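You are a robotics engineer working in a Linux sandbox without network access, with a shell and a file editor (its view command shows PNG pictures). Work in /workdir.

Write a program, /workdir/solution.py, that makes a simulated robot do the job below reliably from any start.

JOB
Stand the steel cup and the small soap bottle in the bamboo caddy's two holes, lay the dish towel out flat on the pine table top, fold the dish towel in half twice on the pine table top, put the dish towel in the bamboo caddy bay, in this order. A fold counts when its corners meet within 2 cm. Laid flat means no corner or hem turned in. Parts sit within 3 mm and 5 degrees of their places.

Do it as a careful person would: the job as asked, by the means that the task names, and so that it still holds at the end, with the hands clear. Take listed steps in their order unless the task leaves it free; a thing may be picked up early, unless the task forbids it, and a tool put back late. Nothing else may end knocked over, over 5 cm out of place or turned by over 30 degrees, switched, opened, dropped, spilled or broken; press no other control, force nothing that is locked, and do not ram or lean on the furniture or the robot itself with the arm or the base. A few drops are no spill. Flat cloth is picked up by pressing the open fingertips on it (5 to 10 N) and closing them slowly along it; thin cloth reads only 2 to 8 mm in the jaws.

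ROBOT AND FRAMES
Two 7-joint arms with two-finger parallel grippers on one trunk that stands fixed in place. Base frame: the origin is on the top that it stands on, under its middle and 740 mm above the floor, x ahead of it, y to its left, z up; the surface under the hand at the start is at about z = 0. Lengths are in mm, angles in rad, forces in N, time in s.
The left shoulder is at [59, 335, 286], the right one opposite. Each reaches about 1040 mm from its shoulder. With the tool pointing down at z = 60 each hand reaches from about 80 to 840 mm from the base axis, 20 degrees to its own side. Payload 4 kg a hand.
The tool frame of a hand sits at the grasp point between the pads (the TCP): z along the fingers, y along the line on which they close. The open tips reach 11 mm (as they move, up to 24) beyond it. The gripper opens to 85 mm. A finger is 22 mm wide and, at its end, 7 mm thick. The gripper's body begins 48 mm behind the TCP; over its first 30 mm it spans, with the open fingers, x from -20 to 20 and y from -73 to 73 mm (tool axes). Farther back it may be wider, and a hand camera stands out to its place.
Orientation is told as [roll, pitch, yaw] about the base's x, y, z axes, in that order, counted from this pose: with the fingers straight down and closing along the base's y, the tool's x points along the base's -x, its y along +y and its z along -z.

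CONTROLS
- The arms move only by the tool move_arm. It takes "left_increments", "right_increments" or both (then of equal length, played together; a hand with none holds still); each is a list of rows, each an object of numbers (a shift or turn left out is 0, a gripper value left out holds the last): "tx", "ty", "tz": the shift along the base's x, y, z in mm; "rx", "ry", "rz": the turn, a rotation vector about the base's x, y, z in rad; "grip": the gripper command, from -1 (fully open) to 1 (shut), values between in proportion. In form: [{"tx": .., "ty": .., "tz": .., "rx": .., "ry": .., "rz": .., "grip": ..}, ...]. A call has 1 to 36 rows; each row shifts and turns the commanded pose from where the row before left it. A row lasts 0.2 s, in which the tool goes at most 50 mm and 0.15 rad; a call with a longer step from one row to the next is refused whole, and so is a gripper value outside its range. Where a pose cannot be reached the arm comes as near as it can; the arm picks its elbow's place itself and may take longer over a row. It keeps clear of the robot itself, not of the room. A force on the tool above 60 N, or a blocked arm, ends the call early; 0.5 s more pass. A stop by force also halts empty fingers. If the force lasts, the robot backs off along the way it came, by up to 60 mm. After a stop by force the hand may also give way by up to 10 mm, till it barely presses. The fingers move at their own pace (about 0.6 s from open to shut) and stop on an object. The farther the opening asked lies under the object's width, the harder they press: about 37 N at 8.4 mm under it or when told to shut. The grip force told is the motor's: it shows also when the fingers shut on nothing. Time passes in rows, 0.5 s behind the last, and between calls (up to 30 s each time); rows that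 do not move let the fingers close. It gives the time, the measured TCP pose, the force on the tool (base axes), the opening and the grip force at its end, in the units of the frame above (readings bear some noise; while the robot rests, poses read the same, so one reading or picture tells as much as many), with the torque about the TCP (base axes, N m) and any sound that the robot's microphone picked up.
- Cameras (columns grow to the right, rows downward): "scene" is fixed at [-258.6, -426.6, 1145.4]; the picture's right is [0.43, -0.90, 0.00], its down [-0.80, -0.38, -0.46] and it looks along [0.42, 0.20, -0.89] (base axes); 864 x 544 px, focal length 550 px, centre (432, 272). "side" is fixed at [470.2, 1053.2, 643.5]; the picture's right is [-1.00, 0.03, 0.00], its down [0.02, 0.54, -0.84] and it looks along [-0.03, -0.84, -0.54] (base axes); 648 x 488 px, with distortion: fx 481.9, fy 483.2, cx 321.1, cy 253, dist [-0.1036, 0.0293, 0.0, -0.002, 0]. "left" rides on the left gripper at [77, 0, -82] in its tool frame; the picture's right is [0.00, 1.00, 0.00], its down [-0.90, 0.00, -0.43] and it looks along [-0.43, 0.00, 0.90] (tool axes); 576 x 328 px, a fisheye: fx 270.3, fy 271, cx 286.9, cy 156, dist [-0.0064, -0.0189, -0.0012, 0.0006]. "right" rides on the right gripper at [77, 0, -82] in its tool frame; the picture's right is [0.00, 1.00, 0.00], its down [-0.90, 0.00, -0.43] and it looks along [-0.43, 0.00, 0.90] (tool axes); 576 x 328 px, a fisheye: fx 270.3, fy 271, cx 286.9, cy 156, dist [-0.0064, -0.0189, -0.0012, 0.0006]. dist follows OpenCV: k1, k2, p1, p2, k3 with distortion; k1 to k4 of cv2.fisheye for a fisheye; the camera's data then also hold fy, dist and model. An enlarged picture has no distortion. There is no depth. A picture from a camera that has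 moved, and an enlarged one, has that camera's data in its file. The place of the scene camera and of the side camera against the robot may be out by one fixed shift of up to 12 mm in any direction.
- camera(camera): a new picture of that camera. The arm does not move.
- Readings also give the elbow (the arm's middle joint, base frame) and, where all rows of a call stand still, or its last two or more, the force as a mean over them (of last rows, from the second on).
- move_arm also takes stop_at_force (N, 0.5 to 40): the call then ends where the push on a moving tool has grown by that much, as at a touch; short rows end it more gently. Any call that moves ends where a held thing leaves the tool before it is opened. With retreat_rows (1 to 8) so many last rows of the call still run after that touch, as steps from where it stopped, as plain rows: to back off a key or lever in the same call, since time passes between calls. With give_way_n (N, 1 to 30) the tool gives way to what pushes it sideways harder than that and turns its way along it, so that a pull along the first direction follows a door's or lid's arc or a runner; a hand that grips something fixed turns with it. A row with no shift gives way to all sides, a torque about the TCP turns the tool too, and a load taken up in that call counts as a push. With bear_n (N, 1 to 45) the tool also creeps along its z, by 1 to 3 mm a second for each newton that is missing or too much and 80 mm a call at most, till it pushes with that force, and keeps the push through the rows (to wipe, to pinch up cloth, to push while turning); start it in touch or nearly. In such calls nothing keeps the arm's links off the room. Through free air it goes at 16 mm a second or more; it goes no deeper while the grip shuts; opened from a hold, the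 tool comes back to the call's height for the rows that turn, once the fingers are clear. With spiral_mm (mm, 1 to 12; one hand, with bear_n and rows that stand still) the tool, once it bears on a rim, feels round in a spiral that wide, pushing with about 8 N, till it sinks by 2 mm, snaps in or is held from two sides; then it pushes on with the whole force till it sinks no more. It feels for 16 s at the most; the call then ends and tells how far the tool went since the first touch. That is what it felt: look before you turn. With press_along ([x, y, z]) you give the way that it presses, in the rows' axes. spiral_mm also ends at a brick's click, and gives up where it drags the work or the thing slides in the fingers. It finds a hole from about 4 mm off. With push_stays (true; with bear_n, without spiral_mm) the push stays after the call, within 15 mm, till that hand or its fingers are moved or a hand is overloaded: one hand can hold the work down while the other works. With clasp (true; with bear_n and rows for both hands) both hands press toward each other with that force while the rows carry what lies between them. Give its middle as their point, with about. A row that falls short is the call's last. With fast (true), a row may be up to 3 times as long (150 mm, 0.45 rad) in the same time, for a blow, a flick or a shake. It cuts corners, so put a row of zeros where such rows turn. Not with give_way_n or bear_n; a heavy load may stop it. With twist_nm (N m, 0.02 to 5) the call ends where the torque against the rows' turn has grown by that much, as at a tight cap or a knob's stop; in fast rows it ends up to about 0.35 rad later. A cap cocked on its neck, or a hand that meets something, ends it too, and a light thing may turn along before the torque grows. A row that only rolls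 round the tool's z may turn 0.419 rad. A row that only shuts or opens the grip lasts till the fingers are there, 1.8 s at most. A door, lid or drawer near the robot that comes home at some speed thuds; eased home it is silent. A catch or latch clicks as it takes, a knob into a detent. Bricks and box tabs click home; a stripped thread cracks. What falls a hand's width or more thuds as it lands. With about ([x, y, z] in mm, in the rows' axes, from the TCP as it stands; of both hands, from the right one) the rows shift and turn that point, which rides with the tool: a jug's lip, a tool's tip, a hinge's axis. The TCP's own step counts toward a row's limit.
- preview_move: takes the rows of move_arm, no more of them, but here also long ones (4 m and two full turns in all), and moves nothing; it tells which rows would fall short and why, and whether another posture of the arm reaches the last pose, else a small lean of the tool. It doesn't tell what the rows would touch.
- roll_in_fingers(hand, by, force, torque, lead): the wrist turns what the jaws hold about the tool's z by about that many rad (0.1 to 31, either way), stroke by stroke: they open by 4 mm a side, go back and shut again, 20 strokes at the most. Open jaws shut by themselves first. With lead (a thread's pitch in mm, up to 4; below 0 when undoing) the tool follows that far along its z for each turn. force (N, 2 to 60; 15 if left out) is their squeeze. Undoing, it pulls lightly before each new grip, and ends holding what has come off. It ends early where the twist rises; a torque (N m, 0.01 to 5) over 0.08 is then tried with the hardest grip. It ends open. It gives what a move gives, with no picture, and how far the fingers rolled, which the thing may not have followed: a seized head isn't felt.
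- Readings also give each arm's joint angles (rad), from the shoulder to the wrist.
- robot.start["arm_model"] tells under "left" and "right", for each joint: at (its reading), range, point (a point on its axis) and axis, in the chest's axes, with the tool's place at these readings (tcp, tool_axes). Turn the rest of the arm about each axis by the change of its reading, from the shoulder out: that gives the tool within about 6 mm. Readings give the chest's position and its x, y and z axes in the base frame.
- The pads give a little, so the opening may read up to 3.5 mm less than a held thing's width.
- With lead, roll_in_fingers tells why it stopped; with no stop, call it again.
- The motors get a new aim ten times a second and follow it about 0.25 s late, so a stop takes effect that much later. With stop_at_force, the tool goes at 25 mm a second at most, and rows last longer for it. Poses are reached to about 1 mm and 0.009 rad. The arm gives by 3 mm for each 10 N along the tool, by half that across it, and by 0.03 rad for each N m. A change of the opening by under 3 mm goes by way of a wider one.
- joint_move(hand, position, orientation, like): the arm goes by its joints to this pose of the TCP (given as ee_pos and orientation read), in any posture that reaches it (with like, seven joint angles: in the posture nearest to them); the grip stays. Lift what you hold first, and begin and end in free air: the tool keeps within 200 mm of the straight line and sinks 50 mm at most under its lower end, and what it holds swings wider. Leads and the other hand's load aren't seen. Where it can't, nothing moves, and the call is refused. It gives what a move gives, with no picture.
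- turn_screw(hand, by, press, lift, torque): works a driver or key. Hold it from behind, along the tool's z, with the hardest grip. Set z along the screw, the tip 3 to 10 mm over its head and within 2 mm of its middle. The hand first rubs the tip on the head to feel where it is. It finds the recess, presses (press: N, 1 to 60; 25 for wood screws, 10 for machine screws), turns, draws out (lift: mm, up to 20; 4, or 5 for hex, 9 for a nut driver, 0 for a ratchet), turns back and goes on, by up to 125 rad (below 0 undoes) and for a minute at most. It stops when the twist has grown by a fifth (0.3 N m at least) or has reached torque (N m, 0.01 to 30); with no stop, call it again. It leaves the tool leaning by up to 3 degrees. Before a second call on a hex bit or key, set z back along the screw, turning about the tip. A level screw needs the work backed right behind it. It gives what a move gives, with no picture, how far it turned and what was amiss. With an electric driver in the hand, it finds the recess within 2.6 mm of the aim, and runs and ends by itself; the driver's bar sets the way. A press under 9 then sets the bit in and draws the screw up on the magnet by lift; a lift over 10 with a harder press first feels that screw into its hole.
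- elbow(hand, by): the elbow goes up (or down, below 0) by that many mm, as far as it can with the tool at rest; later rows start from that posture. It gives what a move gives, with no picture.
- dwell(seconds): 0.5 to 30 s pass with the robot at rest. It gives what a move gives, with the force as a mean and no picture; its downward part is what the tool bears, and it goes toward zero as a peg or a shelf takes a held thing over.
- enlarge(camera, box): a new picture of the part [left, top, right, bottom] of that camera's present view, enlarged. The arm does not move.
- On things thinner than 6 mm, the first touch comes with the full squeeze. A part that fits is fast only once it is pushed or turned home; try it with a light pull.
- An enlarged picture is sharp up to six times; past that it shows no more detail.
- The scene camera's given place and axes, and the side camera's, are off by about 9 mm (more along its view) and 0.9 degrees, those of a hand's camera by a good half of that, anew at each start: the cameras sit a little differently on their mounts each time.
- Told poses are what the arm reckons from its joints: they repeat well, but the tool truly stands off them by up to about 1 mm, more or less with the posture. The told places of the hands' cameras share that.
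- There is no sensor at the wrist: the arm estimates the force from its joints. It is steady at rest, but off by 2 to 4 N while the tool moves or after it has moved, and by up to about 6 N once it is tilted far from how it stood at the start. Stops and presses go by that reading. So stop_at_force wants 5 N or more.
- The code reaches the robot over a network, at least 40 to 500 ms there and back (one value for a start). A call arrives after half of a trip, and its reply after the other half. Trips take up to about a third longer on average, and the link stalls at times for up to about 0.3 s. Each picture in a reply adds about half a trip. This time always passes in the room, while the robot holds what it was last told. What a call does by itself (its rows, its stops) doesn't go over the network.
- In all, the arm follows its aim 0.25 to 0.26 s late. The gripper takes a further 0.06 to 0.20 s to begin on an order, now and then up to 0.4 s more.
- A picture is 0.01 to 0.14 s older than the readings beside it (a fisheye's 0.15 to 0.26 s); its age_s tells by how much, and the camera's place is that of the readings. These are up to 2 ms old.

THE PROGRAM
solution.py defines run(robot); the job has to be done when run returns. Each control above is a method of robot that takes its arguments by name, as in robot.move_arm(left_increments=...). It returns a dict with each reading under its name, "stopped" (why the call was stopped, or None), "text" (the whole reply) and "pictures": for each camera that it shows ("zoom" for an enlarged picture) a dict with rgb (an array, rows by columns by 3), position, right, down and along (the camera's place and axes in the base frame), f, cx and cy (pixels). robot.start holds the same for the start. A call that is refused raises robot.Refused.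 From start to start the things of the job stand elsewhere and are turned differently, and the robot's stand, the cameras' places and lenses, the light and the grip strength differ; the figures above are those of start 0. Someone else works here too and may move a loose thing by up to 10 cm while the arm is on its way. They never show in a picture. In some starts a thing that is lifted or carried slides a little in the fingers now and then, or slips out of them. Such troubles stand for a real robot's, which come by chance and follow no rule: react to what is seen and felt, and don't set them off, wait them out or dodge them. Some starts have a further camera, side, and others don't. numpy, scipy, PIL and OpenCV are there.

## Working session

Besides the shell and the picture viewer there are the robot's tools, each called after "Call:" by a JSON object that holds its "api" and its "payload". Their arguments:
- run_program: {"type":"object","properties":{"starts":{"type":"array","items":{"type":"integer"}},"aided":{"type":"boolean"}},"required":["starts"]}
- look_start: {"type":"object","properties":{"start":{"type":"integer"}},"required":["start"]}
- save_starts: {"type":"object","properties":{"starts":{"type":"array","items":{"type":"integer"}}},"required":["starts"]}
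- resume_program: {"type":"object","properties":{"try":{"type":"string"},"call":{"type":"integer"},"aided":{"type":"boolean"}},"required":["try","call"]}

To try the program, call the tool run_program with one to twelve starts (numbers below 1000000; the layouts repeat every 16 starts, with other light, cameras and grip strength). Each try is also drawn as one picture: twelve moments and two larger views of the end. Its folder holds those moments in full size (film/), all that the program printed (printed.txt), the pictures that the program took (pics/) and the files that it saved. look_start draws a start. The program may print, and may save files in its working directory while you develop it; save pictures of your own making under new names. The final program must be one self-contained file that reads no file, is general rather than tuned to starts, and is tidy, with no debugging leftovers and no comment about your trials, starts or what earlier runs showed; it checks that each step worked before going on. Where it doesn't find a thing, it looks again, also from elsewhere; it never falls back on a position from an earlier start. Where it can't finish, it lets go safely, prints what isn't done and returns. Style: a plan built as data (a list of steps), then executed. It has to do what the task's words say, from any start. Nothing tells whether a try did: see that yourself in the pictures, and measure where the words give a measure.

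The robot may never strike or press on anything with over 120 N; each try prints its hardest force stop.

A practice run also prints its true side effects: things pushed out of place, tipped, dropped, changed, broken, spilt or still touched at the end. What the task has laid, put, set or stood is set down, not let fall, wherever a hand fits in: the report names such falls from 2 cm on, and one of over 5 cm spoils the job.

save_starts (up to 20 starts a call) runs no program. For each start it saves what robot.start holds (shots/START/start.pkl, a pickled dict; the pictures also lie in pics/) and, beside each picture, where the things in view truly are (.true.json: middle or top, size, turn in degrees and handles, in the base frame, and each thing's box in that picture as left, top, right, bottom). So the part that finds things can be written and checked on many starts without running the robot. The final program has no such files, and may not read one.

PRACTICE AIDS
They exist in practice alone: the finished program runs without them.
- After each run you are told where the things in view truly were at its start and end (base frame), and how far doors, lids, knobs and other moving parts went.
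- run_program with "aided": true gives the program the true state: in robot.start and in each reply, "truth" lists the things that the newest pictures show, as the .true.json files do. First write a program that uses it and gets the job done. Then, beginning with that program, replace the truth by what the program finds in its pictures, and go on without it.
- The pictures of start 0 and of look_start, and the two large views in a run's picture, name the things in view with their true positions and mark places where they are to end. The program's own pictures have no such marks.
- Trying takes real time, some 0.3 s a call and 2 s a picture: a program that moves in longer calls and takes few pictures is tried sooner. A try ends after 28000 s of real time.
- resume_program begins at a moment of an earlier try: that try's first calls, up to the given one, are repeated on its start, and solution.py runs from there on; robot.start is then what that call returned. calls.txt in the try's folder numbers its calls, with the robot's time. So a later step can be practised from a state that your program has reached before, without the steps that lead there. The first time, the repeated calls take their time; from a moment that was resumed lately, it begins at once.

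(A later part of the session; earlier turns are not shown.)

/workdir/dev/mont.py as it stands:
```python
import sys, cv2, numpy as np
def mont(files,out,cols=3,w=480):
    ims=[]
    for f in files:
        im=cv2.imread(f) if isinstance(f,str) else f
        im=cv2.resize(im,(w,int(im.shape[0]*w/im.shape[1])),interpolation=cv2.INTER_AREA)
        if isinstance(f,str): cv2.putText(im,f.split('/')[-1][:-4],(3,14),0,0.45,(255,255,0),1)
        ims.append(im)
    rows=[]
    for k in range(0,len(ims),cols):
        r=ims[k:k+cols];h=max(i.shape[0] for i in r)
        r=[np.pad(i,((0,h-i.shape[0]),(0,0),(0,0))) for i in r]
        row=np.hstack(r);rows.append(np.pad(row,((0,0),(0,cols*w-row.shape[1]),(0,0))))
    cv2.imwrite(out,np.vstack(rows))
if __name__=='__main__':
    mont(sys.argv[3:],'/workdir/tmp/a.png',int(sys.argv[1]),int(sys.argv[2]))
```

```bash
cd /workdir; cat dev/p2_view.py dev/p3_find.py
```

```text
# ---------------------------------------------------------------- cameras

CAMERA_PLACE = np.array([76.8, 0.0, -81.6])
CAMERA_TILT = 0.4455
CAMERA_AXES = np.array([[0, 1, 0], [-np.cos(CAMERA_TILT), 0, -np.sin(CAMERA_TILT)],
                        [-np.sin(CAMERA_TILT), 0, np.cos(CAMERA_TILT)]])


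class View:
    """A picture and its camera; `offset` is the camera's shift and turn on its mount."""

    def __init__(self, picture, offset=None, gap=None):
        self.rgb = np.asarray(picture["rgb"], np.float32)
        self.focal = np.array([picture["f"], picture.get("fy", picture["f"])])
        self.centre = np.array([picture["cx"], picture["cy"]]) - 0.5
        self.model, self.lens = picture.get("model"), picture.get("dist")
        axes = np.array([picture["right"], picture["down"], picture["along"]], float)
        self.told = np.array(picture["position"], float), Rotation.from_matrix(axes).as_matrix()
        self.gap = gap
        self.mount(np.zeros(6) if offset is None else offset)

    def mount(self, offset):
        position, axes = self.told
        self.position, self.axes = position + offset[:3] @ axes, turn(offset[3:]) @ axes

    def from_tool(self, points):
        position, axes = self.told
        return position + (points - CAMERA_PLACE) @ CAMERA_AXES.T @ axes

    def pixels(self, points):
        local = (points - self.position) @ self.axes.T
        flat = local[..., :2] / np.maximum(local[..., 2:], 1e-3)
        radius = np.maximum(np.linalg.norm(flat, axis=-1, keepdims=True), 1e-9)
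        if self.model == "fisheye":
            angle = np.minimum(np.arctan(radius), 1.3)
            flat = flat / radius * angle * np.polyval([*self.lens[::-1], 1], angle ** 2)
            flat = np.where(angle < 1.02, flat, 9.0)
        elif self.model == "radial":
            flat = flat * np.polyval([self.lens[1], self.lens[0], 1], np.minimum(radius, 1.2) ** 2)
        return self.centre + self.focal * flat

    def rays(self, pixels):
        flat = (np.asarray(pixels, float) - self.centre) / self.focal
        if self.model == "fisheye":
            radius = np.maximum(np.linalg.norm(flat, axis=-1, keepdims=True), 1e-9)
            angle = radius
            for _ in range(5):
                angle = radius / np.polyval([*self.lens[::-1], 1], angle ** 2)
            flat = flat / radius * np.tan(np.minimum(angle, 1.4))
        return unit(np.concatenate([flat, np.ones_like(flat[..., :1])], axis=-1) @ self.axes)

    def on_level(self, pixels, z):
        rays = self.rays(pixels)
        return self.position + rays * (z - self.position[2]) / np.minimum(rays[..., 2:], -1e-3)

    def at_height(self, xy, seen_at, z):
        """Where a point that was taken to be at the height `seen_at` lies if it is at z."""
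        share = (self.position[2] - z) / (self.position[2] - seen_at)
        return self.position[:2] + (xy - self.position[:2]) * share

    def free(self):
        """The pixels that the camera's own hand does not hide."""
        mask = np.ones(self.rgb.shape[:2], np.uint8)
        if self.gap is not None:
            half = self.gap / 2
            tip = tip_reach(self.gap)
            for side in (-1, 1):
                finger = [[x, side * y, z] for x in (-13, 13) for y, z in
                          ((half - 2, tip + 2), (half + 10, tip + 2), (half + 18, tip - 14), (half - 2, tip - 42))]
                linkage = [[x, side * y, z] for x in (-22, 18) for y, z in
                           ((half + 1, tip - 36), (half + 30, tip - 34), (75, -60), (6, -75), (75, -80))]
                body = [[x, side * y, z] for x in (-38, 20) for y in (0, 32) for z in (-46, -90)]
                for part in (finger, linkage, body):
                    corners = np.clip(self.pixels(self.from_tool(np.array(part, float))), -3000, 3000)
                    cv2.fillConvexPoly(mask, cv2.convexHull(corners.astype(np.int32)), 0)
        return mask.astype(np.float32)

    def read(self, image, points):
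        """The image's values at points of the room; zero outside of it."""
        return read_pixels(image, self.pixels(points))


def read_pixels(image, pixels):
    flat = pixels.reshape(-1, 2).astype(np.float32)
    padded = np.pad(flat, ((0, -len(flat) % 1024), (0, 0))).reshape(-1, 1024, 2)
    values = cv2.remap(image, padded, None, cv2.INTER_LINEAR)
    return values.reshape(-1, *image.shape[2:])[:len(flat)].reshape(pixels.shape[:-1] + image.shape[2:])


class Grid:
    """A map of the table; rows run along x and columns along y."""

    def __init__(self, low, high, step):
        self.low, self.step = np.array(low, float), step
        self.xy = np.stack(np.meshgrid(*[np.arange(a, b, step) for a, b in zip(low, high)], indexing="ij"), axis=-1)

    def level(self, z):
        return np.concatenate([self.xy, np.full_like(self.xy[..., :1], z)], axis=-1)

    def read(self, image, xy):
        return read_pixels(image, ((xy - self.low) / self.step)[..., ::-1])

    def place(self, index):
        return self.low + np.array(index, float) * self.step

    def peak(self, score):
        index = np.unravel_index(np.argmax(score), score.shape)
        return self.place(index), float(score[index])


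def blur(image, sigma):
    return cv2.GaussianBlur(image, (0, 0), sigma)


def ramp(values, low, high):
    return np.clip((values - low) / (high - low), 0, 1).astype(np.float32)


def tints(rgb, sigma=0.8):
    """Per pixel: how yellow and how strong its colour is beside the wood's (0 and 1), and its brightness."""
    logs = np.log(blur(rgb, sigma) + 5)
    green_red, green_blue = logs[..., 1] - logs[..., 0], logs[..., 1] - logs[..., 2]
    wood = (green_red < -0.25) & (green_blue > 0.3) & (green_blue < 0.9) & (logs[..., 0] > 4.3)
    if wood.mean() < 0.02:
        usual = -0.38, 0.55, 4.7
    else:
        usual = np.median(green_red[wood]), np.median(green_blue[wood]), np.median(logs[..., 1][wood])
    return (green_red - usual[0] + 0.62 * (green_blue - usual[1]),
            (green_blue - green_red) / (usual[1] - usual[0]), np.exp(logs[..., 1] - usual[2]))


def line_points(a, b, count):
    """Points of an edge, and its direction at each."""
    a, b = np.array(a, float), np.array(b, float)
    return np.linspace(a, b, count), np.tile(unit(b - a), (count, 1))


def ring_points(middle, radius, z, count=40):
    around = toward(np.linspace(0, 2 * np.pi, count, endpoint=False)).T
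    return np.c_[middle + radius * around, np.full(count, z)], np.c_[-around[:, 1], around[:, 0], np.zeros(count)]


def join(edges):
    return tuple(np.concatenate(part) for part in zip(*edges))


def edge_normals(view, points, tangents):
    pixels = view.pixels(points)
    along = unit(view.pixels(points + 0.5 * tangents) - pixels)
    return pixels, np.stack([-along[..., 1], along[..., 0]], axis=-1)


def fit_edges(view, image, model, start, spreads, reaches, least_step, free=None):
    """Fits a model's edges to steps in an image that fall toward the right of each edge as pictured.

    Gives the model's figures and the share of its edge points that met such a step.
    """
    figures, share = np.array(start, float), 0.0
    for reach in reaches:
        pixels, normals = edge_normals(view, *model(figures))
        offsets = np.arange(-reach - 1, reach + 1.01, 0.25)
        places = pixels[:, None] + normals[:, None] * offsets[:, None]
        profile = read_pixels(image, places)
        steps = profile[:, :-8] - profile[:, 8:]
        best = np.argmax(steps * (1 - 0.3 * np.abs(offsets[4:-4]) / reach), axis=1)
        window = np.abs(np.arange(steps.shape[1]) - best[:, None]) <= 4
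        top = steps[np.arange(len(best)), best]
        weights = np.maximum(steps - 0.6 * top[:, None], 0) * window + 1e-9
        found = pixels + normals * ((weights @ offsets[4:-4]) / weights.sum(axis=1))[:, None]
        visible = read_pixels(np.ones_like(image) if free is None else free, places).min(axis=1) > 0.99
        good = visible & (top > least_step)
        if good.sum() < 8:
            return figures, 0.0

        def misses(trial):
            off = ((view.pixels(model(trial)[0]) - found) * normals).sum(axis=1)
            return np.r_[off[good], (trial - start) / spreads]

        figures = least_squares(misses, figures, loss="cauchy", f_scale=max(0.5, reach / 5), x_scale=spreads).x
        share = (np.abs(misses(figures)[:good.sum()]) < 1).sum() / max(visible.sum(), len(visible) / 2)
    return figures, share


def pad_outline(gap):
    """The edges of both open finger pads that stand out against the table, in the tool's frame."""
    edges = []
    for side in (-1, 1):
        inner, outer = side * (gap / 2 + 0.3), side * (gap / 2 + 7.5)
        for a, b, count in (([11, outer, -4], [11, outer, 5], 8),
                            ([9.2, outer - side, 10], [9.2, inner + 2 * side, 10], 10),
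                            ([5, inner, 11], [-5, inner, 11], 12),
                            ([-11, inner, 3], [-11, inner, -23], 24)):
            edges.append(line_points(*((a, b) if side < 0 else (b, a)), count))
    return join(edges)


def mount_offset(view):
    """How a hand's camera sits on its mount, from where the open fingers show; None if they do not."""
    image = np.log(np.maximum(blur(2 * view.rgb[..., 0] - view.rgb[..., 2], 0.7), 0) + 60)
    points, tangents = pad_outline(view.gap)
    points, tangents = view.from_tool(points), view.from_tool(points + tangents) - view.from_tool(points)
    view.mount(np.zeros(6))
    shifts = np.array(list(product(np.arange(-15, 15.1, 1.0), repeat=3)))
    scores = []
    for part in np.array_split(shifts, 16):
        pixels, normals = edge_normals(view, points - (part @ view.axes)[:, None], tangents)
        contrast = read_pixels(image, pixels - 2 * normals) - read_pixels(image, pixels + 2 * normals)
        scores.append(np.minimum(contrast, 0.6).mean(axis=1))

    def model(figures):
        view.mount(np.r_[figures[:3], 0, 0, figures[3]])
        return points, tangents

    start = np.r_[shifts[np.argmax(np.concatenate(scores))], 0]
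    figures, share = fit_edges(view, image, model, start, np.array([8, 8, 8, 0.01]), (4, 2, 1.5), 0.12)
    return np.r_[figures[:3], 0, 0, figures[3]] if share > 0.7 else None
# ---------------------------------------------------------------- finding the room and the rigid things

TABLE_MAP = (-150, -950), (900, 800)
CADDY_HALF, CADDY_TOP, CADDY_FLOOR = np.array([168.0, 103.0]), 40.0, 6.0
BAY_MIDDLE, BAY_HALF = np.array([36.0, 0.0]), np.array([123.0, 95.0])


@dataclass(frozen=True)
class Vessel:
    """A round thing that belongs in one of the caddy's holes, given in the caddy's axes."""
    name: str
    radius: float
    height: float
    grip_height: float
    hole: tuple
    hole_radius: float


CUP = Vessel("steel cup", 27.5, 85.0, 70.0, (-128.0, 50.0), 28.5)
BOTTLE = Vessel("soap bottle", 21.0, 118.0, 78.0, (-128.0, -45.0), 22.0)


@dataclass
class Caddy:
    middle: np.ndarray
    yaw: float

    def place(self, local):
        axis = toward(self.yaw)
        return self.middle + np.asarray(local, float) @ np.array([axis, across(axis)])

    def outline(self):
        """The rims of the holes and the edges of the top, each with its darker side on the right."""
        edges = []
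        for vessel in (CUP, BOTTLE):
            points, tangents = ring_points(self.place(vessel.hole), vessel.hole_radius, CADDY_TOP)
            edges.append((points, -tangents))
        corners = self.place(CADDY_HALF * [[1, 1], [-1, 1], [-1, -1], [1, -1], [1, 1]])
        for a, b in zip(corners, corners[1:]):
            edges.append(line_points(at(a + 0.03 * (b - a), CADDY_TOP), at(b - 0.03 * (b - a), CADDY_TOP), 20))
        return join(edges)


def wall_shade(yellow, strength):
    return ramp(yellow, 0.12, 0.18) * ramp(strength, 0.6, 0.45)


def find_walls(views):
    """Where the table meets the wall ahead and the wall on the right; None for one that does not show."""
    grid = Grid(*TABLE_MAP, 4.0)
    ahead, beside = 0, 0
    for view, weight in views:
        yellow, strength, _ = tints(view.rgb)
        wood = view.read(ramp(strength, 0.5, 0.7) * ramp(yellow, 0.2, 0.14) * view.free(), grid.level(0))
        wall = view.read(wall_shade(yellow, strength) * view.free(), grid.level(0))
        for cells in (1, 2, 4, 7):
            ahead = ahead + weight * (np.roll(wood, cells, 0) * np.roll(wall, -cells, 0)).sum(axis=1)
            beside = beside + weight * (np.roll(wood, -cells, 1) * np.roll(wall, cells, 1)).sum(axis=0)
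    ahead, beside = ndimage.gaussian_filter1d(ahead, 1), ndimage.gaussian_filter1d(beside, 1)
    corner = grid.place([np.argmax(ahead), np.argmax(beside)])
    return [float(c) if votes.max() > 12 else None for c, votes in zip(corner, (ahead, beside))]


def find_caddy(views):
    """The caddy's rough place from its paler wood and its two dark holes, or None."""
    grid = Grid(*TABLE_MAP, 6.0)
    pale, dark, seen = np.zeros((3,) + grid.xy.shape[:2], np.float32)
    for view in views:
        yellow, strength, bright = tints(view.rgb)
        wood = view.read(ramp(strength, 0.5, 0.65) * ramp(yellow, 0.3, 0.2) * view.free(), grid.level(CADDY_TOP))
        light = view.read(np.log(bright), grid.level(CADDY_TOP))
        around = blur(light * wood, 4) / (blur(wood, 4) + 1e-3)
        pale += wood * view.read(2 * ramp(yellow, 0.02, 0.07) - 1, grid.level(CADDY_TOP))
        dark += wood * np.clip((around - light) / 0.25, -1, 1)
        seen += wood
    pale, dark = pale / np.maximum(seen, 1), dark / np.maximum(seen, 1)
    offsets = Grid((-222, -222), (223, 223), grid.step).xy
    best = (0.0, None)
    for yaw in np.radians(np.arange(0, 360, 5)):
        local = offsets @ np.array([toward(yaw), across(toward(yaw))]).T
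        out = (np.abs(local) - CADDY_HALF).max(axis=-1)
        shape = np.where(out < 0, 0.4 + 0.6 * (out > -30), -1.0 * (out < 30))
        holes = sum(np.linalg.norm(local - v.hole, axis=-1) < v.hole_radius for v in (CUP, BOTTLE))
        score = (cv2.filter2D(pale, -1, shape / np.abs(shape).sum(), borderType=cv2.BORDER_CONSTANT)
                 + cv2.filter2D(dark, -1, 0.5 * holes / holes.sum(), borderType=cv2.BORDER_CONSTANT))
        middle, value = grid.peak(score)
        if value > best[0]:
            best = (value, Caddy(middle, float(wrap(yaw))))
    return best[1] if best[0] > 0.45 else None


def fit_caddy(view, rough):
    """The caddy's exact place from its edges, or None if they are not where they should be."""
    image = np.log(blur(view.rgb[..., 1], 0.7) + 10)
    figures, share = fit_edges(view, image, lambda f: Caddy(f[:2], f[2]).outline(), np.r_[rough.middle, rough.yaw],
                               np.array([30, 30, 0.2]), (14, 7, 3, 1.5), 0.06, view.free())
    return Caddy(figures[:2], float(figures[2])) if share > 0.55 else None


def disc(radius, step, inner=-1.0):
    reach = np.ceil(radius / step) * step
    away = np.linalg.norm(Grid((-reach, -reach), (reach + 1, reach + 1), step).xy, axis=-1)
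    kernel = (away <= radius) & (away > inner)
    return kernel / kernel.sum()


def find_vessel(views, vessel):
    """The rough place of the standing cup or bottle, from the look of its top; None if it does not show."""
    grid = Grid(*TABLE_MAP, 3.0)
    score = 0
    for view in views:
        yellow, strength, bright = tints(view.rgb)
        free, clear = view.free(), 1 - wall_shade(yellow, strength)

        def share(image, z, radius, inner=-1.0):
            return cv2.filter2D(view.read(image * free, grid.level(z)), -1, disc(radius, grid.step, inner))

        if vessel is CUP:
            steel = ramp(strength, 0.55, 0.35) * clear
            match = (share(steel, vessel.height, 24) * np.sqrt(np.abs(share(ramp(bright, 0.9, 0.65), vessel.height, 24)))
                     * share(1 - steel, vessel.height, 42, 32))
        else:
            amber = ramp(strength - 2 * yellow, 1.4, 1.7)
            match = (share(ramp(bright, 0.5, 0.35) * (1 - amber), vessel.height - 5, 8)
                     * np.minimum(share(amber, 82, 20, 12) / 0.45, 1))
        score = np.maximum(score, match)
    middle, value = grid.peak(blur(score, 1.0))
    return middle if value > 0.45 else None
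```

```bash
cd /workdir; cat dev/p4_cloth.py dev/p5_eyes.py dev/p7_towel.py
```

```text
# ---------------------------------------------------------------- seeing the towel

TOWEL_LENGTH, TOWEL_WIDTH = 420.0, 300.0
STRIPE_INSETS, STRIPE_HALF = (21.0, 34.0), 7.0


@dataclass
class Corner:
    """A corner of the towel; `long` and `short` run along its hems, `inset` is its hem's first stripe."""
    p: np.ndarray
    long: np.ndarray
    short: np.ndarray
    inset: float
    score: float


class Cloth:
    """The towel as seen from above: maps of where it is, and of its white stripes."""

    def __init__(self, views, room, z=2.0):
        self.grid = grid = Grid((60, room.right), (room.back + 12, room.right + 1260), 1.5)
        cover, white, core, weight = np.zeros((4,) + grid.xy.shape[:2], np.float32)
        for view in views:
            yellow, strength, _ = tints(view.rgb)
            free = view.read(cv2.erode(view.free(), np.ones((5, 5)), borderValue=0), grid.level(z))
            free = (free > 0.99) * np.maximum(-unit(grid.level(z) - view.position)[..., 2], 0) ** 4
            free = (free / np.maximum(view.position[2], 50) ** 2).astype(np.float32)
            pale = ramp(strength, 0.75, 0.45)
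            yellow = yellow + 0.15 * ramp(blur(view.rgb[..., 1], 0.8), 215, 240)
            cover += free * view.read(ramp(yellow - 0.02 - 0.16 * ramp(strength, 0.3, 1.1), -0.04, 0.08), grid.level(z))
            white += free * view.read(pale, grid.level(z))
            core += free * view.read(ramp(yellow, 0.25, 0.35) * (1 - pale), grid.level(z))
            weight += free
        self.seen = (weight > 0).astype(np.float32)
        cover, white, core = (layer / np.maximum(weight, 1e-12) for layer in (cover, white, core))
        core = ndimage.binary_opening(core > 0.5, np.ones((3, 3)))
        near = cv2.distanceTransform((~core).astype(np.uint8), cv2.DIST_L2, 3) * grid.step < 18
        labels, count = ndimage.label(ndimage.binary_opening((cover > 0.5) & near, np.ones((3, 3))))
        sizes = np.bincount(labels[core], minlength=count + 1)[1:]
        self.mask = ndimage.binary_fill_holes(labels == 1 + np.argmax(sizes)) if count else labels > 0
        self.area = self.mask.sum() * grid.step ** 2
        self.cover = np.where(ndimage.binary_erosion(self.mask, iterations=2), 1,
                              cover * ndimage.binary_dilation(self.mask, iterations=2)).astype(np.float32)
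        self.white = white * self.cover

    def middle(self):
        return self.grid.xy[self.mask].mean(axis=0)

    def outline(self):
        contour = max(cv2.findContours(self.mask.astype(np.uint8), cv2.RETR_EXTERNAL, cv2.CHAIN_APPROX_NONE)[0], key=len)
        return self.grid.place(contour[:, 0, ::-1])

    def cut_off(self):
        """The points of the outline beyond which nothing was seen."""
        outline = self.outline()
        inside = outline[:, 0] < self.grid.xy[-1, 0, 0] - 20
        return outline[inside & (self.grid.read(cv2.erode(self.seen, np.ones((7, 7))), outline) < 0.5)]

    def tip_near(self, place, inward):
        """The outermost point of the outline at about this place, or None."""
        if self.area < 500:
            return None
        outline = self.outline()
        outline = outline[np.linalg.norm(outline - place, axis=1) < 25]
        tip = outline[np.argmin(outline @ inward)] if len(outline) else None
        return tip if tip is not None and dist(tip, place) < 15 else None

    def likeness(self, places, angles, side, inset):
        """How much the towel looks like a corner at these places, with its long hem at these angles."""
        def patch(image, us, vs):
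            u, v = np.array(list(product(us, vs)), float).T
            long = toward(angles).T[:, None]
            short = side * long[..., ::-1] * [-1, 1]
            return self.grid.read(image, places[:, None] + u[:, None] * long + v[:, None] * short).mean(axis=1)

        bare, yellow = self.seen * (1 - self.cover), self.cover - self.white
        run, rise = np.arange(3, 28, 4), np.arange(3, inset + 10, 4)
        parts = [patch(bare, run, (-3, -6)), patch(bare, (-3, -6), rise),
                 patch(yellow, run, (2.5, 5)), patch(self.cover, (2.5, 5), rise),
                 patch(yellow, run[:5], (inset - STRIPE_HALF - 3, inset - STRIPE_HALF - 7)),
                 patch(self.white, run[:4], inset + np.array([-4, 0, 4])),
                 0.6 + 0.4 * patch(yellow, run[:4], inset + STRIPE_HALF + np.array([4, 8]))]
        return np.prod(parts, axis=0)

    def corners(self, least=0.25):
        """The corners that lie open to view, the plainest first."""
        outline = self.outline()[::2]
        crowd = self.grid.read(cv2.filter2D(self.cover, -1, disc(12, self.grid.step)), outline)
        tips = outline[(crowd < 0.42) & (crowd <= ndimage.minimum_filter1d(crowd, 5, mode="wrap"))]
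        found = []
        for tip in tips:
            trials = np.array(list(product(*(tip[:, None] + [-3, 0, 3]), np.arange(0, 2 * np.pi, 0.1))))
            scores = {kind: self.likeness(trials[:, :2], trials[:, 2], *kind)
                      for kind in product((-1, 1), STRIPE_INSETS)}
            side, inset = max(scores, key=lambda kind: scores[kind].max())
            best = trials[np.argmax(scores[side, inset])]
            trials = best + np.array(list(product(*[np.arange(-3, 3.1, 1)] * 2, np.arange(-0.16, 0.17, 0.04))))
            score = self.likeness(trials[:, :2], trials[:, 2], side, inset)
            if score.max() > least:
                *p, angle = np.average(trials, axis=0, weights=score ** 8)
                found.append(Corner(np.array(p), toward(angle), side * across(toward(angle)), inset, float(score.max())))
        corners = []
        for corner in sorted(found, key=lambda c: -c.score):
            if all(dist(corner.p, other.p) > 15 for other in corners):
                corners.append(corner)
        return corners
# ---------------------------------------------------------------- looking

HEADINGS = (0.0, 0.5, -0.5, 1.0, -1.0, 1.5, -1.5, 2.0, -2.0)


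class Eyes:
    """Takes pictures with the hands' cameras."""

    def __init__(self, body):
        self.body = body
        self.offsets = {hand: [] for hand in HANDS}
        height, width = body.robot.start["pictures"]["left"]["rgb"].shape[:2]
        self.box = [(width - height) // 2, 0, (width + height) // 2, height]

    def picture(self, hand):
        body, offsets = self.body, self.offsets[hand]
        view = View(body.robot.enlarge(camera=hand, box=self.box)["pictures"]["zoom"], gap=body.gap(hand))
        if len(offsets) < 3 and view.gap > FULL_GAP - 2:
            offset = mount_offset(view)
            if offset is not None:
                offsets.append(offset)
        view.mount(np.median(offsets, axis=0) if offsets else np.zeros(6))
        return view

    def look(self, hand, spot, height, headings=HEADINGS):
        """A picture from above, with the spot in the middle of what the fingers leave free."""
        def plans():
            for tilt, z in ((0.0, height), (-0.25, height), (0.25, height), (0.0, 0.8 * height)):
                for heading in headings:
                    R = grip_frame(heading, CAMERA_TILT + tilt)
                    camera = at(spot - z * np.tan(0.27 + tilt) * toward(heading), z)
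                    yield [Pose(camera - R @ CAMERA_PLACE, R, FULL_GAP)], ()

        plan = self.body.choose(hand, plans())
        if plan is None:
            raise Trouble(f"the {hand} hand cannot look at {np.round(spot)}")
        self.body.reach(hand, plan[0])
        return self.picture(hand)

# ---------------------------------------------------------------- handling the towel

PINCH_GAP, BITE, CORNER_INSET = 44.0, 32.0, 14.0
SIDES = {"left": 1.0, "right": -1.0}


def tips_at(xy, z, R, gap=0.0):
    """The pose that has the fingertips over a point, with their lowest edge at the height z."""
    tilt = 8 * abs(R[2, 0]) + (gap / 2 + 5) * abs(R[2, 1])
    return Pose(at(xy, z + tilt) - tip_reach(gap) * R[:, 2], R, gap)


@dataclass
class Pinch:
    """A hold across a hem: the outer finger comes down beside the cloth, the inner one on it."""
    hand: str
    hem: np.ndarray
    inward: np.ndarray
    heading: float
    lean: float
    bite: float = BITE

    def frame(self):
        return grip_frame(self.heading, self.lean)

    def held(self):
        return self.hem + self.bite * self.inward

    def approach(self):
        spread = self.bite + PINCH_GAP - BITE
        down = tips_at(self.held() - spread / 2 * self.inward, 0, self.frame(), spread)
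        return [down.shifted(-95 * down.R[:, 2], FULL_GAP), down.shifted(16 * UP, spread), down]

    def lifted(self, z):
        return tips_at(self.held(), z, self.frame())


def corner_pinches(hand, corner):
    """The ways of pinching the long hem at a corner, the squarest first."""
    for skew, lean in ((0, 0), (0, 0.25), (0, -0.25), (0, 0.5), (0, -0.5), (0.35, 0.3), (-0.35, 0.3),
                       (0.35, -0.3), (-0.35, -0.3), (0.35, 0.55), (-0.35, 0.55)):
        for back in (0, np.pi):
            inward = toward(bearing(corner.short) + skew)
            yield Pinch(hand, corner.p + (CORNER_INSET + 12 * abs(skew)) * corner.long, inward,
                        bearing(corner.long) + skew + back, lean)


class Towel:
    """Spreads, folds and stows the towel."""

    def __init__(self, body, eyes, caddy, spot):
        self.body, self.eyes, self.caddy, self.spot = body, eyes, caddy, spot
        beside_caddy = caddy.place(CADDY_HALF * [[1, 1], [1, -1], [-1, 1], [-1, -1]])[:, 1].max()
        self.middle_y = max(beside_caddy + TOWEL_LENGTH / 2 + 40, 0.0)
        self.near_x = min(body.room.back - TOWEL_WIDTH - 80, 330.0)

    # ---- looking

    def park(self, hand):
        """Takes a hand out of the way, to its own side."""
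        body, here = self.body, self.body.pose(hand)
        if SIDES[hand] * (here.p[1] - self.middle_y) > 290 and here.p[2] > 170:
            return
        heading = bearing(here.R[:, 0])
        places = product((420, 480, 360), (310, 360), sorted(HEADINGS, key=lambda h: abs(wrap(h - heading))))
        plan = body.choose(hand, (([Pose(np.array([x, self.middle_y + SIDES[hand] * y, 200.0]),
                                         tipped(grip_frame(h), (1, 0), 0.2), FULL_GAP)], ()) for x, y, h in places))
        if plan is None:
            raise Trouble(f"the {hand} hand finds no place to wait")
        body.reach(hand, plan[0])

    def survey(self, hand="left", spot=None, whole=True):
        """Looks at the towel from above, from more places if it does not show whole."""
        spot, views = self.spot if spot is None else spot, []
        for _ in range(4):
            views.append(self.eyes.look(hand, spot, 410))
            cloth = Cloth(views, self.body.room)
            if cloth.area < 3000:
                raise Trouble("the towel is not in sight")
            hidden = cloth.cut_off()
            if not whole or len(hidden) < 4:
                break
            spot = hidden[np.argmax(np.linalg.norm(hidden - spot, axis=1))]
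            spot = spot + 40 * unit(cloth.middle() - spot)
        self.spot = cloth.middle()
        return cloth

    # ---- holding

    def holds(self, hand):
        return 0.7 < self.body.gap(hand) < 25

    def close_on(self, pinch):
        """Presses the open fingertips down and sweeps the outer one up to the inner one."""
        body, hand = self.body, pinch.hand
        _, above, down = pinch.approach()
        body.move({hand: [above]}, stride=30)
        if not body.move({hand: [down.shifted(-8 * UP)]}, stride=5, stop_at_force=6):
            raise Trouble("the fingertips met no table")
        step = pinch.inward * down.gap / 16
        rows = [{"tx": step[0], "ty": step[1], "grip": grip_for(gap)} for gap in np.linspace(down.gap, 0, 9)[1:]]
        body.play({hand: rows + [{"grip": 1.0}] * 2}, bear_n=7, press_along=[0, 0, -1])
        if not self.holds(hand):
            raise Trouble(f"the {hand} hand's pinch caught nothing")

    def take_corner(self, pinch, corner, later):
        """Pinches a corner, after a close look at whether it still lies there."""
        self.body.reach(pinch.hand, pinch.approach(), later)
        close = Cloth([self.eyes.picture(pinch.hand)], self.body.room)
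        tip = close.tip_near(corner.p, corner.long + corner.short)
        if tip is None:
            raise Trouble("the towel has moved")
        again = [c for c in close.corners() if dist(c.p, corner.p) < 12 and c.long @ corner.long > 0.9]
        pinch.hem = pinch.hem + (again[0].p if again else tip) - corner.p
        self.close_on(pinch)

    def release(self, hands, outward):
        """Opens the fingers, strokes the pinched hem outward and rises."""
        body = self.body
        body.play({hand: [{"grip": grip_for(gap)} for gap in (10, 20, 30, 30)] for hand in hands})
        paths = {}
        for hand in hands:
            here = body.pose(hand)
            tips = here.p + tip_reach(30) * here.R[:, 2]
            R = tipped(here.R, outward, 0.15)
            paths[hand] = [tips_at(tips[:2] + 50 * outward, tips[2] + 2, R, 30), tips_at(tips[:2] + 55 * outward, 90, R, 30)]
        body.move(paths, stride=20)
        body.set_gap(hands, FULL_GAP)

    def let_go(self):
        """Sets down whatever the hands still hold, and lifts them clear."""
        body = self.body
        for hand in HANDS:
            if self.holds(hand):
                here = body.pose(hand)
                upright = grip_frame(bearing(np.cross(here.R[:, 1], -UP)))
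                ways = [[tips_at((x, y), 6, R)] for x in (self.near_x + 60, self.near_x + 160, here.p[0])
                        for y in (self.middle_y + SIDES[hand] * 190, here.p[1]) for R in (upright, here.R)]
                self.first_possible({hand: way} for way in ways[::-1 if here.p[2] < 70 else 1])
        for hand in HANDS:
            if body.gap(hand) < FULL_GAP - 5 or body.pose(hand).p[2] < 80:
                body.set_gap([hand], 45)
                here = body.pose(hand)
                body.move({hand: [here.at_height(max(here.p[2], 120), FULL_GAP)]})

    def first_possible(self, choices, **options):
        """Makes the first of these moves that nothing speaks against."""
        objection = None
        for paths in choices:
            objection = self.body.objection(self.body.lay_out(paths))
            if not objection:
                return self.body.move(paths, **{"stride": 25, **options})
        raise Trouble(objection)

    # ---- spreading

    def laying(self, hand, heading, half, hang=TOWEL_WIDTH, lean=1.05, end_lean=0.0):
        """Poses that hang the towel before the wall and draw it toward the robot onto the table."""
        y, frame = self.middle_y + SIDES[hand] * half, grip_frame(heading)
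        end = self.near_x + BITE
        far, top = min(end + hang + 20, self.body.room.back - 32), hang - BITE + 25
        marks = ((far - 40, top + 15, lean), (far, top, lean), (end + 45, 25, end_lean + 0.2), (end, 3, end_lean))
        return [tips_at((x, y), z, tipped(frame, (1, 0), angle)) for x, z, angle in marks]

    def waiting(self, hand, heading):
        return tips_at((self.near_x + 150, self.middle_y + SIDES[hand] * 200), 70, grip_frame(heading))

    def plan_corner(self, hand, corner, drag):
        """A pinch at a corner, the poses after it and the heading at which to hold the hem; None if out of reach."""
        def plans():
            for pinch in corner_pinches(hand, corner):
                heading = -SIDES[hand] * np.pi / 2 * np.sign(toward(pinch.heading) @ corner.long)
                waiting = [self.waiting(hand, heading)] * drag
                yield pinch.approach(), [pinch.lifted(50), *waiting, *self.laying(hand, heading, 195)], pinch, heading

        return self.body.choose(hand, plans(), enough=12)

    def lay(self, headings):
        """Lifts the two held corners, draws the hem between them taut and lays the towel down."""
        body = self.body

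        def both(half, marks, **shape):
            return {hand: self.laying(hand, headings[hand], half, **shape)[marks] for hand in HANDS}

        tips = [body.pose(hand).p + tip_reach(0) * body.pose(hand).R[:, 2] for hand in HANDS]
        half = max(dist(*tips) / 2 - 20, 90)
        self.first_possible((both(half, slice(1), lean=lean) for lean in (1.05, 0.85, 1.2)), stride=35, rest=2)
        middle = (body.pose("left").p[1] - body.pose("right").p[1]) / 2
        stopped = body.move({hand: [body.pose(hand).shifted([0, SIDES[hand] * (255 - middle), 0])] for hand in HANDS},
                            stride=3, stop_at_force=5.5)
        half = (body.pose("left").p[1] - body.pose("right").p[1]) / 2
        print("taut", round(2 * half), (stopped or "")[:80], [(body.gap(h), body.force(h)[1]) for h in HANDS])
        if not all(self.holds(hand) for hand in HANDS):
            raise Trouble("a corner slipped out")
        half -= 2
        self.first_possible((both(half, slice(None), lean=lean, end_lean=end)
                             for end in (0.0, -0.15, -0.3) for lean in (1.05, 0.85, 1.2)), stride=20)
        self.release(HANDS, np.array([-1.0, 0.0]))
        self.spot = np.array([self.near_x + TOWEL_WIDTH / 2, self.middle_y])

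    def spread_once(self, cloth):
        """Takes the towel by two corners of a long hem, as far as they can be told, and lays it out."""
        body, corners = self.body, cloth.corners(0.15)
        print("corners", [(np.round(c.p).tolist(), c.inset, round(c.score, 2)) for c in corners])
        pairs = [(a.score * b.score + (a.p[0] + b.p[0]) / 2000, a, b) for a, b in product(corners, corners)
                 if min(a.score, b.score) > 0.5 and a.inset == b.inset and a.p[1] - b.p[1] > 250]
        for _, *pair in sorted(pairs, key=lambda pair: -pair[0]):
            self.park("left")
            plans = {hand: self.plan_corner(hand, corner, False) for hand, corner in zip(HANDS, pair)}
            if all(plans.values()):
                for hand, corner in zip(HANDS, pair):
                    self.take_corner(plans[hand][2], corner, plans[hand][1])
                    body.move({hand: [plans[hand][2].lifted(12)]})
                body.move({hand: plans[hand][1][:1] for hand in HANDS})
                return self.lay({hand: plans[hand][3] for hand in HANDS})
        self.park("left")
        middle, headings = cloth.middle(), {}
        for corner in sorted(corners, key=lambda c: -c.score * (1.3 if c.inset == STRIPE_INSETS[1] else 1)):
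            first = "right" if corner.p[1] < middle[1] else "left"
            plan = self.plan_corner(first, corner, True)
            if plan:
                break
        else:
            raise Trouble("no corner is in reach")
        self.take_corner(plan[2], corner, plan[1])
        body.move({first: plan[1][:2]}, stride=25)
        headings[first], second, held = plan[3], other_hand(first), plan[1][1].p[:2]
        cloth = self.survey(second, held + 300 * unit(middle - held), whole=False)
        others = [c for c in cloth.corners(0.1) if dist(c.p, held) > 180]
        print("others", [(np.round(c.p).tolist(), c.inset, round(c.score, 2)) for c in others])
        for other in sorted(others, key=lambda c: -c.score * (1 if c.inset == corner.inset else 0.5)):
            plan = self.plan_corner(second, other, False)
            if plan:
                break
        else:
            raise Trouble("no second corner is in reach")
        self.take_corner(plan[2], other, plan[1])
        body.move({second: plan[1][:1]})
        headings[second] = plan[3]
        return self.lay(headings)
```

```bash
cd /workdir; cat dev/devlib.py dev/xlib.py dev/e7.py dev/e8.py; cat tmp/show.py tmp/tv.py tmp/views.py
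```

```text
import pickle, time
SQ=[124,0,452,328]
class Dev:
    """wraps robot: keeps truth and logs"""
    def __init__(s,robot):
        s.r=robot; s.start=robot.start; s.Refused=robot.Refused; s.th={}; s.shots=[]; s.log=[]; s.tag=''; s.t=0; s.last=robot.start
        s.note(robot.start)
    def note(s,res):
        for t in res.get('truth') or []: s.th[t['name']]=t
    def __getattr__(s,name):
        f=getattr(s.r,name)
        def g(**kw):
            res=f(**kw); s.note(res)
            if 'time_s' in res: s.t=res['time_s']; s.last=res
            s.log.append(dict(name=name,kw=kw,tag=s.tag,state={a:b for a,b in res.items() if a not in('pictures','arm_model')}))
            if name in('camera','enlarge'):
                for k,p in res['pictures'].items():
                    q=dict(p); q['rgb']=cv2.imencode('.png',np.ascontiguousarray(p['rgb']))[1]
                    s.shots.append(dict(tag=s.tag,cam=kw['camera'],kind=name,pic=q,truth=res.get('truth'),t=s.t,
                        state={a:b for a,b in s.last.items() if a not in('pictures','text','truth','arm_model')}))
            return res
        return g
    def save(s):
        pickle.dump(s.shots,open('shots.pkl','wb')); pickle.dump(s.log,open('log.pkl','wb'))
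def say(b,tag,hands=HANDS):
    r=b.state
    print(tag,'t',r['time_s'],(r['stopped'] or '')[:60],*[f"| {h[0]} {r[h+'_ee_pos']} F{r[h+'_wrist_force']} g{r[h+'_finger_gap']} q{np.round(r[h+'_joint angles'],1).tolist()}" for h in hands],flush=True)
class X:
    def __init__(s,robot):
        s.d=d=Dev(robot); s.b=b=Body(d)
        if 'pine table top' not in d.th or 'bamboo caddy' not in d.th or 'dish towel' not in d.th: d.camera(camera='scene'); d.shots.clear()
        s.T=T=np.array(d.th['pine table top']['top']); b.room=Room(T[0]+390,T[1]-610)
        s.C=T[:2]+[60,-320]; b.room.put('caddy',s.C,40,(168,103)); s.Y=max(T[1]+30,0); s.off={}
    def W(s): return s.d.th['dish towel']
    def own(s): return np.array(s.W()['own_corners'])
    def show(s,tag):
        w=s.W(); c=s.own(); print(tag,'t',s.d.t,c.astype(int).tolist(),'open',w['lies_open'],'top',w['top_z'],'sides',np.linalg.norm(c-np.roll(c,-1,0),axis=1).round().astype(int).tolist(),flush=True)
    def look(s,h,xy,z,tag,headings=(0,0.5,-0.5,1,-1,1.5,-1.5),quiet=False):
        plans=[([Pose(at(xy,z)-grip_frame(hd,l)@[77,0,-82],grip_frame(hd,l),85)],()) for l in (0.44,0.2) for hd in headings]
        p=s.b.choose(h,plans)
        if p is None: raise Trouble('no look')
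        s.b.reach(h,p[0]); s.b.move({h:p[0]},rest=1); s.d.tag=tag
        v=View(s.d.enlarge(camera=h,box=SQ)['pictures']['zoom'],gap=s.b.gap(h))
        if s.off.get(h) is None: s.off[h]=mount_offset(v)
        v.mount(s.off[h] if s.off[h] is not None else np.zeros(6))
        if not quiet: s.show(tag)
        return v
    def snap(s,tag,p=None,cam='scene',r=110):
        d=s.d; d.tag=tag
        if cam=='scene':
            pic=dict(rgb=np.zeros((2,2,3)),f=550,cx=432,cy=272,position=[-258.6,-426.6,1145.4],right=[.43,-.9,0],down=[-.8,-.38,-.46],along=[.42,.2,-.89])
            u=View(pic).pixels(np.array(s.W()['centre'] if p is None else p,float))
            u=np.clip(u,[r,r],[864-r,544-r]); d.enlarge(camera='scene',box=[int(u[0]-r),int(u[1]-r),int(u[0]+r),int(u[1]+r)])
        else: d.camera(camera=cam)
        s.show(tag)
    def pinch_plans(s,h,p,headings,later,gap=40,leans=(0,0.25,-0.25,0.5)):
        for lean in leans:
            for hd in headings:
                R=grip_frame(hd,lean); tip=R@[-np.sign(lean)*8,0,23]
                for lt in later(hd):
                    yield ([Pose(at(p,80)-tip,R,gap),Pose(at(p,0)-tip,R)],[Pose(at(p,60)-tip,R,0)]+lt,hd,lean)
    def pinch(s,h,plan,gap=40,force=7,say=True):
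        b=s.b; path,later=plan[:2]; b.reach(h,path,later); low=path[1]
        b.move({h:[low.shifted([0,0,16])]}); b.move({h:[low.shifted([0,0,-8])]},stride=5,stop_at_force=6)
        b.play({h:[{'grip':grip_for(x)} for x in np.linspace(gap-4,0,8)]+[{'grip':1}]*2},bear_n=force,press_along=[0,0,-1])
        if say: print('pinch',h,np.round(plan[2:],2).tolist(),b.pose(h).p.tolist(),'gap',b.gap(h),flush=True)

def towel_of(x):
    b=x.b; d=x.d
    if 'rgb' not in d.start.get('pictures',{}).get('left',{}): d.start=dict(d.start,pictures={'left':{'rgb':np.zeros((328,576,3))}})
    return Towel(b,Eyes(b),Caddy(x.C,0.),np.array(x.W()['centre'][:2]))
def run(robot):
    x=X(robot); b=x.b; d=x.d; t=towel_of(x)
    try:
        for n in range(3):
            d.tag=f's{n}'
            t.park('right'); cl=t.survey(); x.show(f's{n}'); d.tag=f'w{n}'
            if n==2: break
            try: t.spread_once(cl)
            except Trouble as e:
                print('trouble',d.t,e); t.let_go()
    except Trouble as e: print('TROUBLE',e)
    finally: d.save()
def run(robot):
    x=X(robot); b=x.b; d=x.d; t=towel_of(x)
    try:
        t.park('right')
        for n,(p,look) in enumerate((((380,x.T[1]+200,200),(0.6,-0.3,0.75)),((330,x.T[1]+30,250),(0.7,-0.1,0.7)),((420,x.T[1]+100,330),(0.1,-0.8,0.6)))):
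            z=unit(look); done=False
            for roll in (0,3.14,1.57,-1.57,0.8,-0.8,2.4,-2.4):
                r=unit(np.cross(z,UP)); A=turn(z*roll)@np.array([r,np.cross(z,r),z]).T; R=A@CAMERA_AXES
                pose=Pose(np.array(p)-R@CAMERA_PLACE,R,85); ch=b.chains['left']
                q=np.random.default_rng(0).uniform(ch.low,ch.high,(300,7)); q,miss=ch.solve(q,pose,40); q=wrap(q); q=q[(miss<1)&(ch.slack(q)>0)]
                if len(q):
                    b.room.CABINET_HEIGHT=620; q=q[b.clearance('left',q)>25]; b.room.CABINET_HEIGHT=700
                if len(q):
                    try: b.swing('left',q[np.argmin(np.abs(q-b.joints('left')).sum(1))]); b.move({'left':[pose]},rest=2)
                    except Trouble as e: print(e); continue
                    d.tag=f'u{n}'; d.camera(camera='left'); print(n,roll,[t['name'] for t in d.shots[-1]['truth']]); break
    except Trouble as e: print('TROUBLE',e)
    finally: d.save()
import sys; sys.path.insert(0,'/workdir/dev')
from data import *
# usage: show.py cols width tags(comma or *) runs...
cols,w,tags=int(sys.argv[1]),int(sys.argv[2]),sys.argv[3].split(',')
ims=[]
for r in sys.argv[4:]:
    for k,s in enumerate(shots(r)):
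        if tags==['all'] or s['tag'] in tags or str(k) in tags:
            im=bgr(s['pic']['rgb']).copy(); cv2.putText(im,f"{r} {k} {s['tag']}",(5,22),0,0.7,(255,255,0),2); ims.append(im)
mont(ims,'/workdir/tmp/a.png',cols,w); print(len(ims))
exec(open('/workdir/tmp/views.py').read())
# usage: tv.py cols size half tags runs...
cols,size,half,tags=int(sys.argv[1]),int(sys.argv[2]),int(sys.argv[3]),sys.argv[4].split(',')
ims=[]
for n,v,w in towel_views(sys.argv[5:],None if tags==['all'] else tags):
    cl=Cloth([v],room_of(n))
    if cl.area>500: ims.append(draw(n,v,w,cl,cl.corners(0.2),half,size))
mont(ims,'/workdir/tmp/a.png',cols,size); print(len(ims))
import sys,time,os; sys.path.insert(0,'/workdir/dev')
from data import *
exec(src('p0_head','p1_motion','p2_view','p3_find'))
def towel_views(pats,tags=None):
    out=[]
    cache=pickle.load(open('/workdir/tmp/mo.pkl','rb')) if os.path.exists('/workdir/tmp/mo.pkl') else {}
    for pat in pats:
      for r in sorted(glob.glob('/workdir/runs/'+pat)):
        r=r.split('/')[-1]
        if not os.path.exists(f'/workdir/runs/{r}/shots.pkl'): continue
        for k,s in enumerate(shots(r)):
            if s['cam']=='scene' or s['kind']!='enlarge' or (tags and s['tag'] not in tags): continue
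            w=[t for t in s['truth'] or [] if t['name']=='dish towel']
            if not w: continue
            gap=s['state'][s['cam']+'_finger_gap']; key=(r.split('start')[1],s['cam'])
            if cache.get(key) is None and gap>80: cache[key]=mount_offset(View(s['pic'],gap=gap))
            out.append((f'{r} {k}',View(s['pic'],cache.get(key),gap),w[0]))
    pickle.dump(cache,open('/workdir/tmp/mo.pkl','wb'))
    return out
exec(src('p4_cloth'))
def room_of(name):
    _,th=start(int(name.split('start')[1].split()[0])%16); T=th['pine table top']['top']; return Room(T[0]+390,T[1]-610)
def draw(name,v,w,cl,cs,half=200,size=440):
    c=cl.middle(); G=Grid(c-half,c+half,2*half/size); im=np.clip(bgr(v.read(v.rgb,G.level(2))[::-1,::-1])*1.25,0,255).astype(np.uint8)
    P=lambda p:tuple((size-1-(np.asarray(p)[:2]-G.low)/G.step)[::-1].round().astype(int).tolist())
    cv2.polylines(im,[np.array([P(p) for p in cl.outline()])],True,(255,255,255),1)
    for k,p in enumerate(w['own_corners']): cv2.circle(im,P(p),3,(0,255,0),-1); cv2.putText(im,str(k),P(np.array(p[:2])+[4,-4]),0,.5,(0,255,0),1)
    for k in cs:
        cv2.line(im,P(k.p),P(k.p+40*k.long),(0,0,255),1); cv2.line(im,P(k.p),P(k.p+k.inset*k.short),(255,0,0),2); cv2.putText(im,f'{k.score:.2f}',P(k.p-20*(k.long+k.short)+[0,12]),0,.5,(255,255,0),2)
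    cv2.putText(im,name,(4,16),0,.5,(255,255,0),1); return im
```

```bash
cd /workdir; cat dev/data.py; python3 tmp/show.py 2 860 u0,u1,u2 009_start4 009_start13; cat runs/009_start4/printed.txt
```

```text
import pickle,json,glob,sys,numpy as np,cv2
sys.path.insert(0,'/workdir/dev')
from mont import mont
np.set_printoptions(precision=2,suppress=True,linewidth=200)
def shots(path):
    sh=pickle.load(open(f'/workdir/runs/{path}/shots.pkl','rb'))
    for s in sh: s['pic']['rgb']=cv2.imdecode(s['pic']['rgb'],1)
    return sh
def start(i):
    s=pickle.load(open(f'/workdir/shots/{i}/start.pkl','rb'));th={}
    for c in s['pictures']:
        for t in json.load(open(f'/workdir/shots/{i}/pics/000_{c}.true.json'))['things']: th[t['name']]=t
    return s,th
def src(*names): return ''.join(open(f'/workdir/dev/{n}.py').read() for n in names)
def bgr(im): return np.ascontiguousarray(im[...,::-1])
5
0 2.4 ['steel brush cup', 'small soap bottle', 'dish towel', 'pine table top', 'bamboo caddy bay', 'bamboo caddy']
2 0 ['steel brush cup', 'small soap bottle', 'dish towel', 'pine table top', 'bamboo caddy bay', 'bamboo caddy']
```

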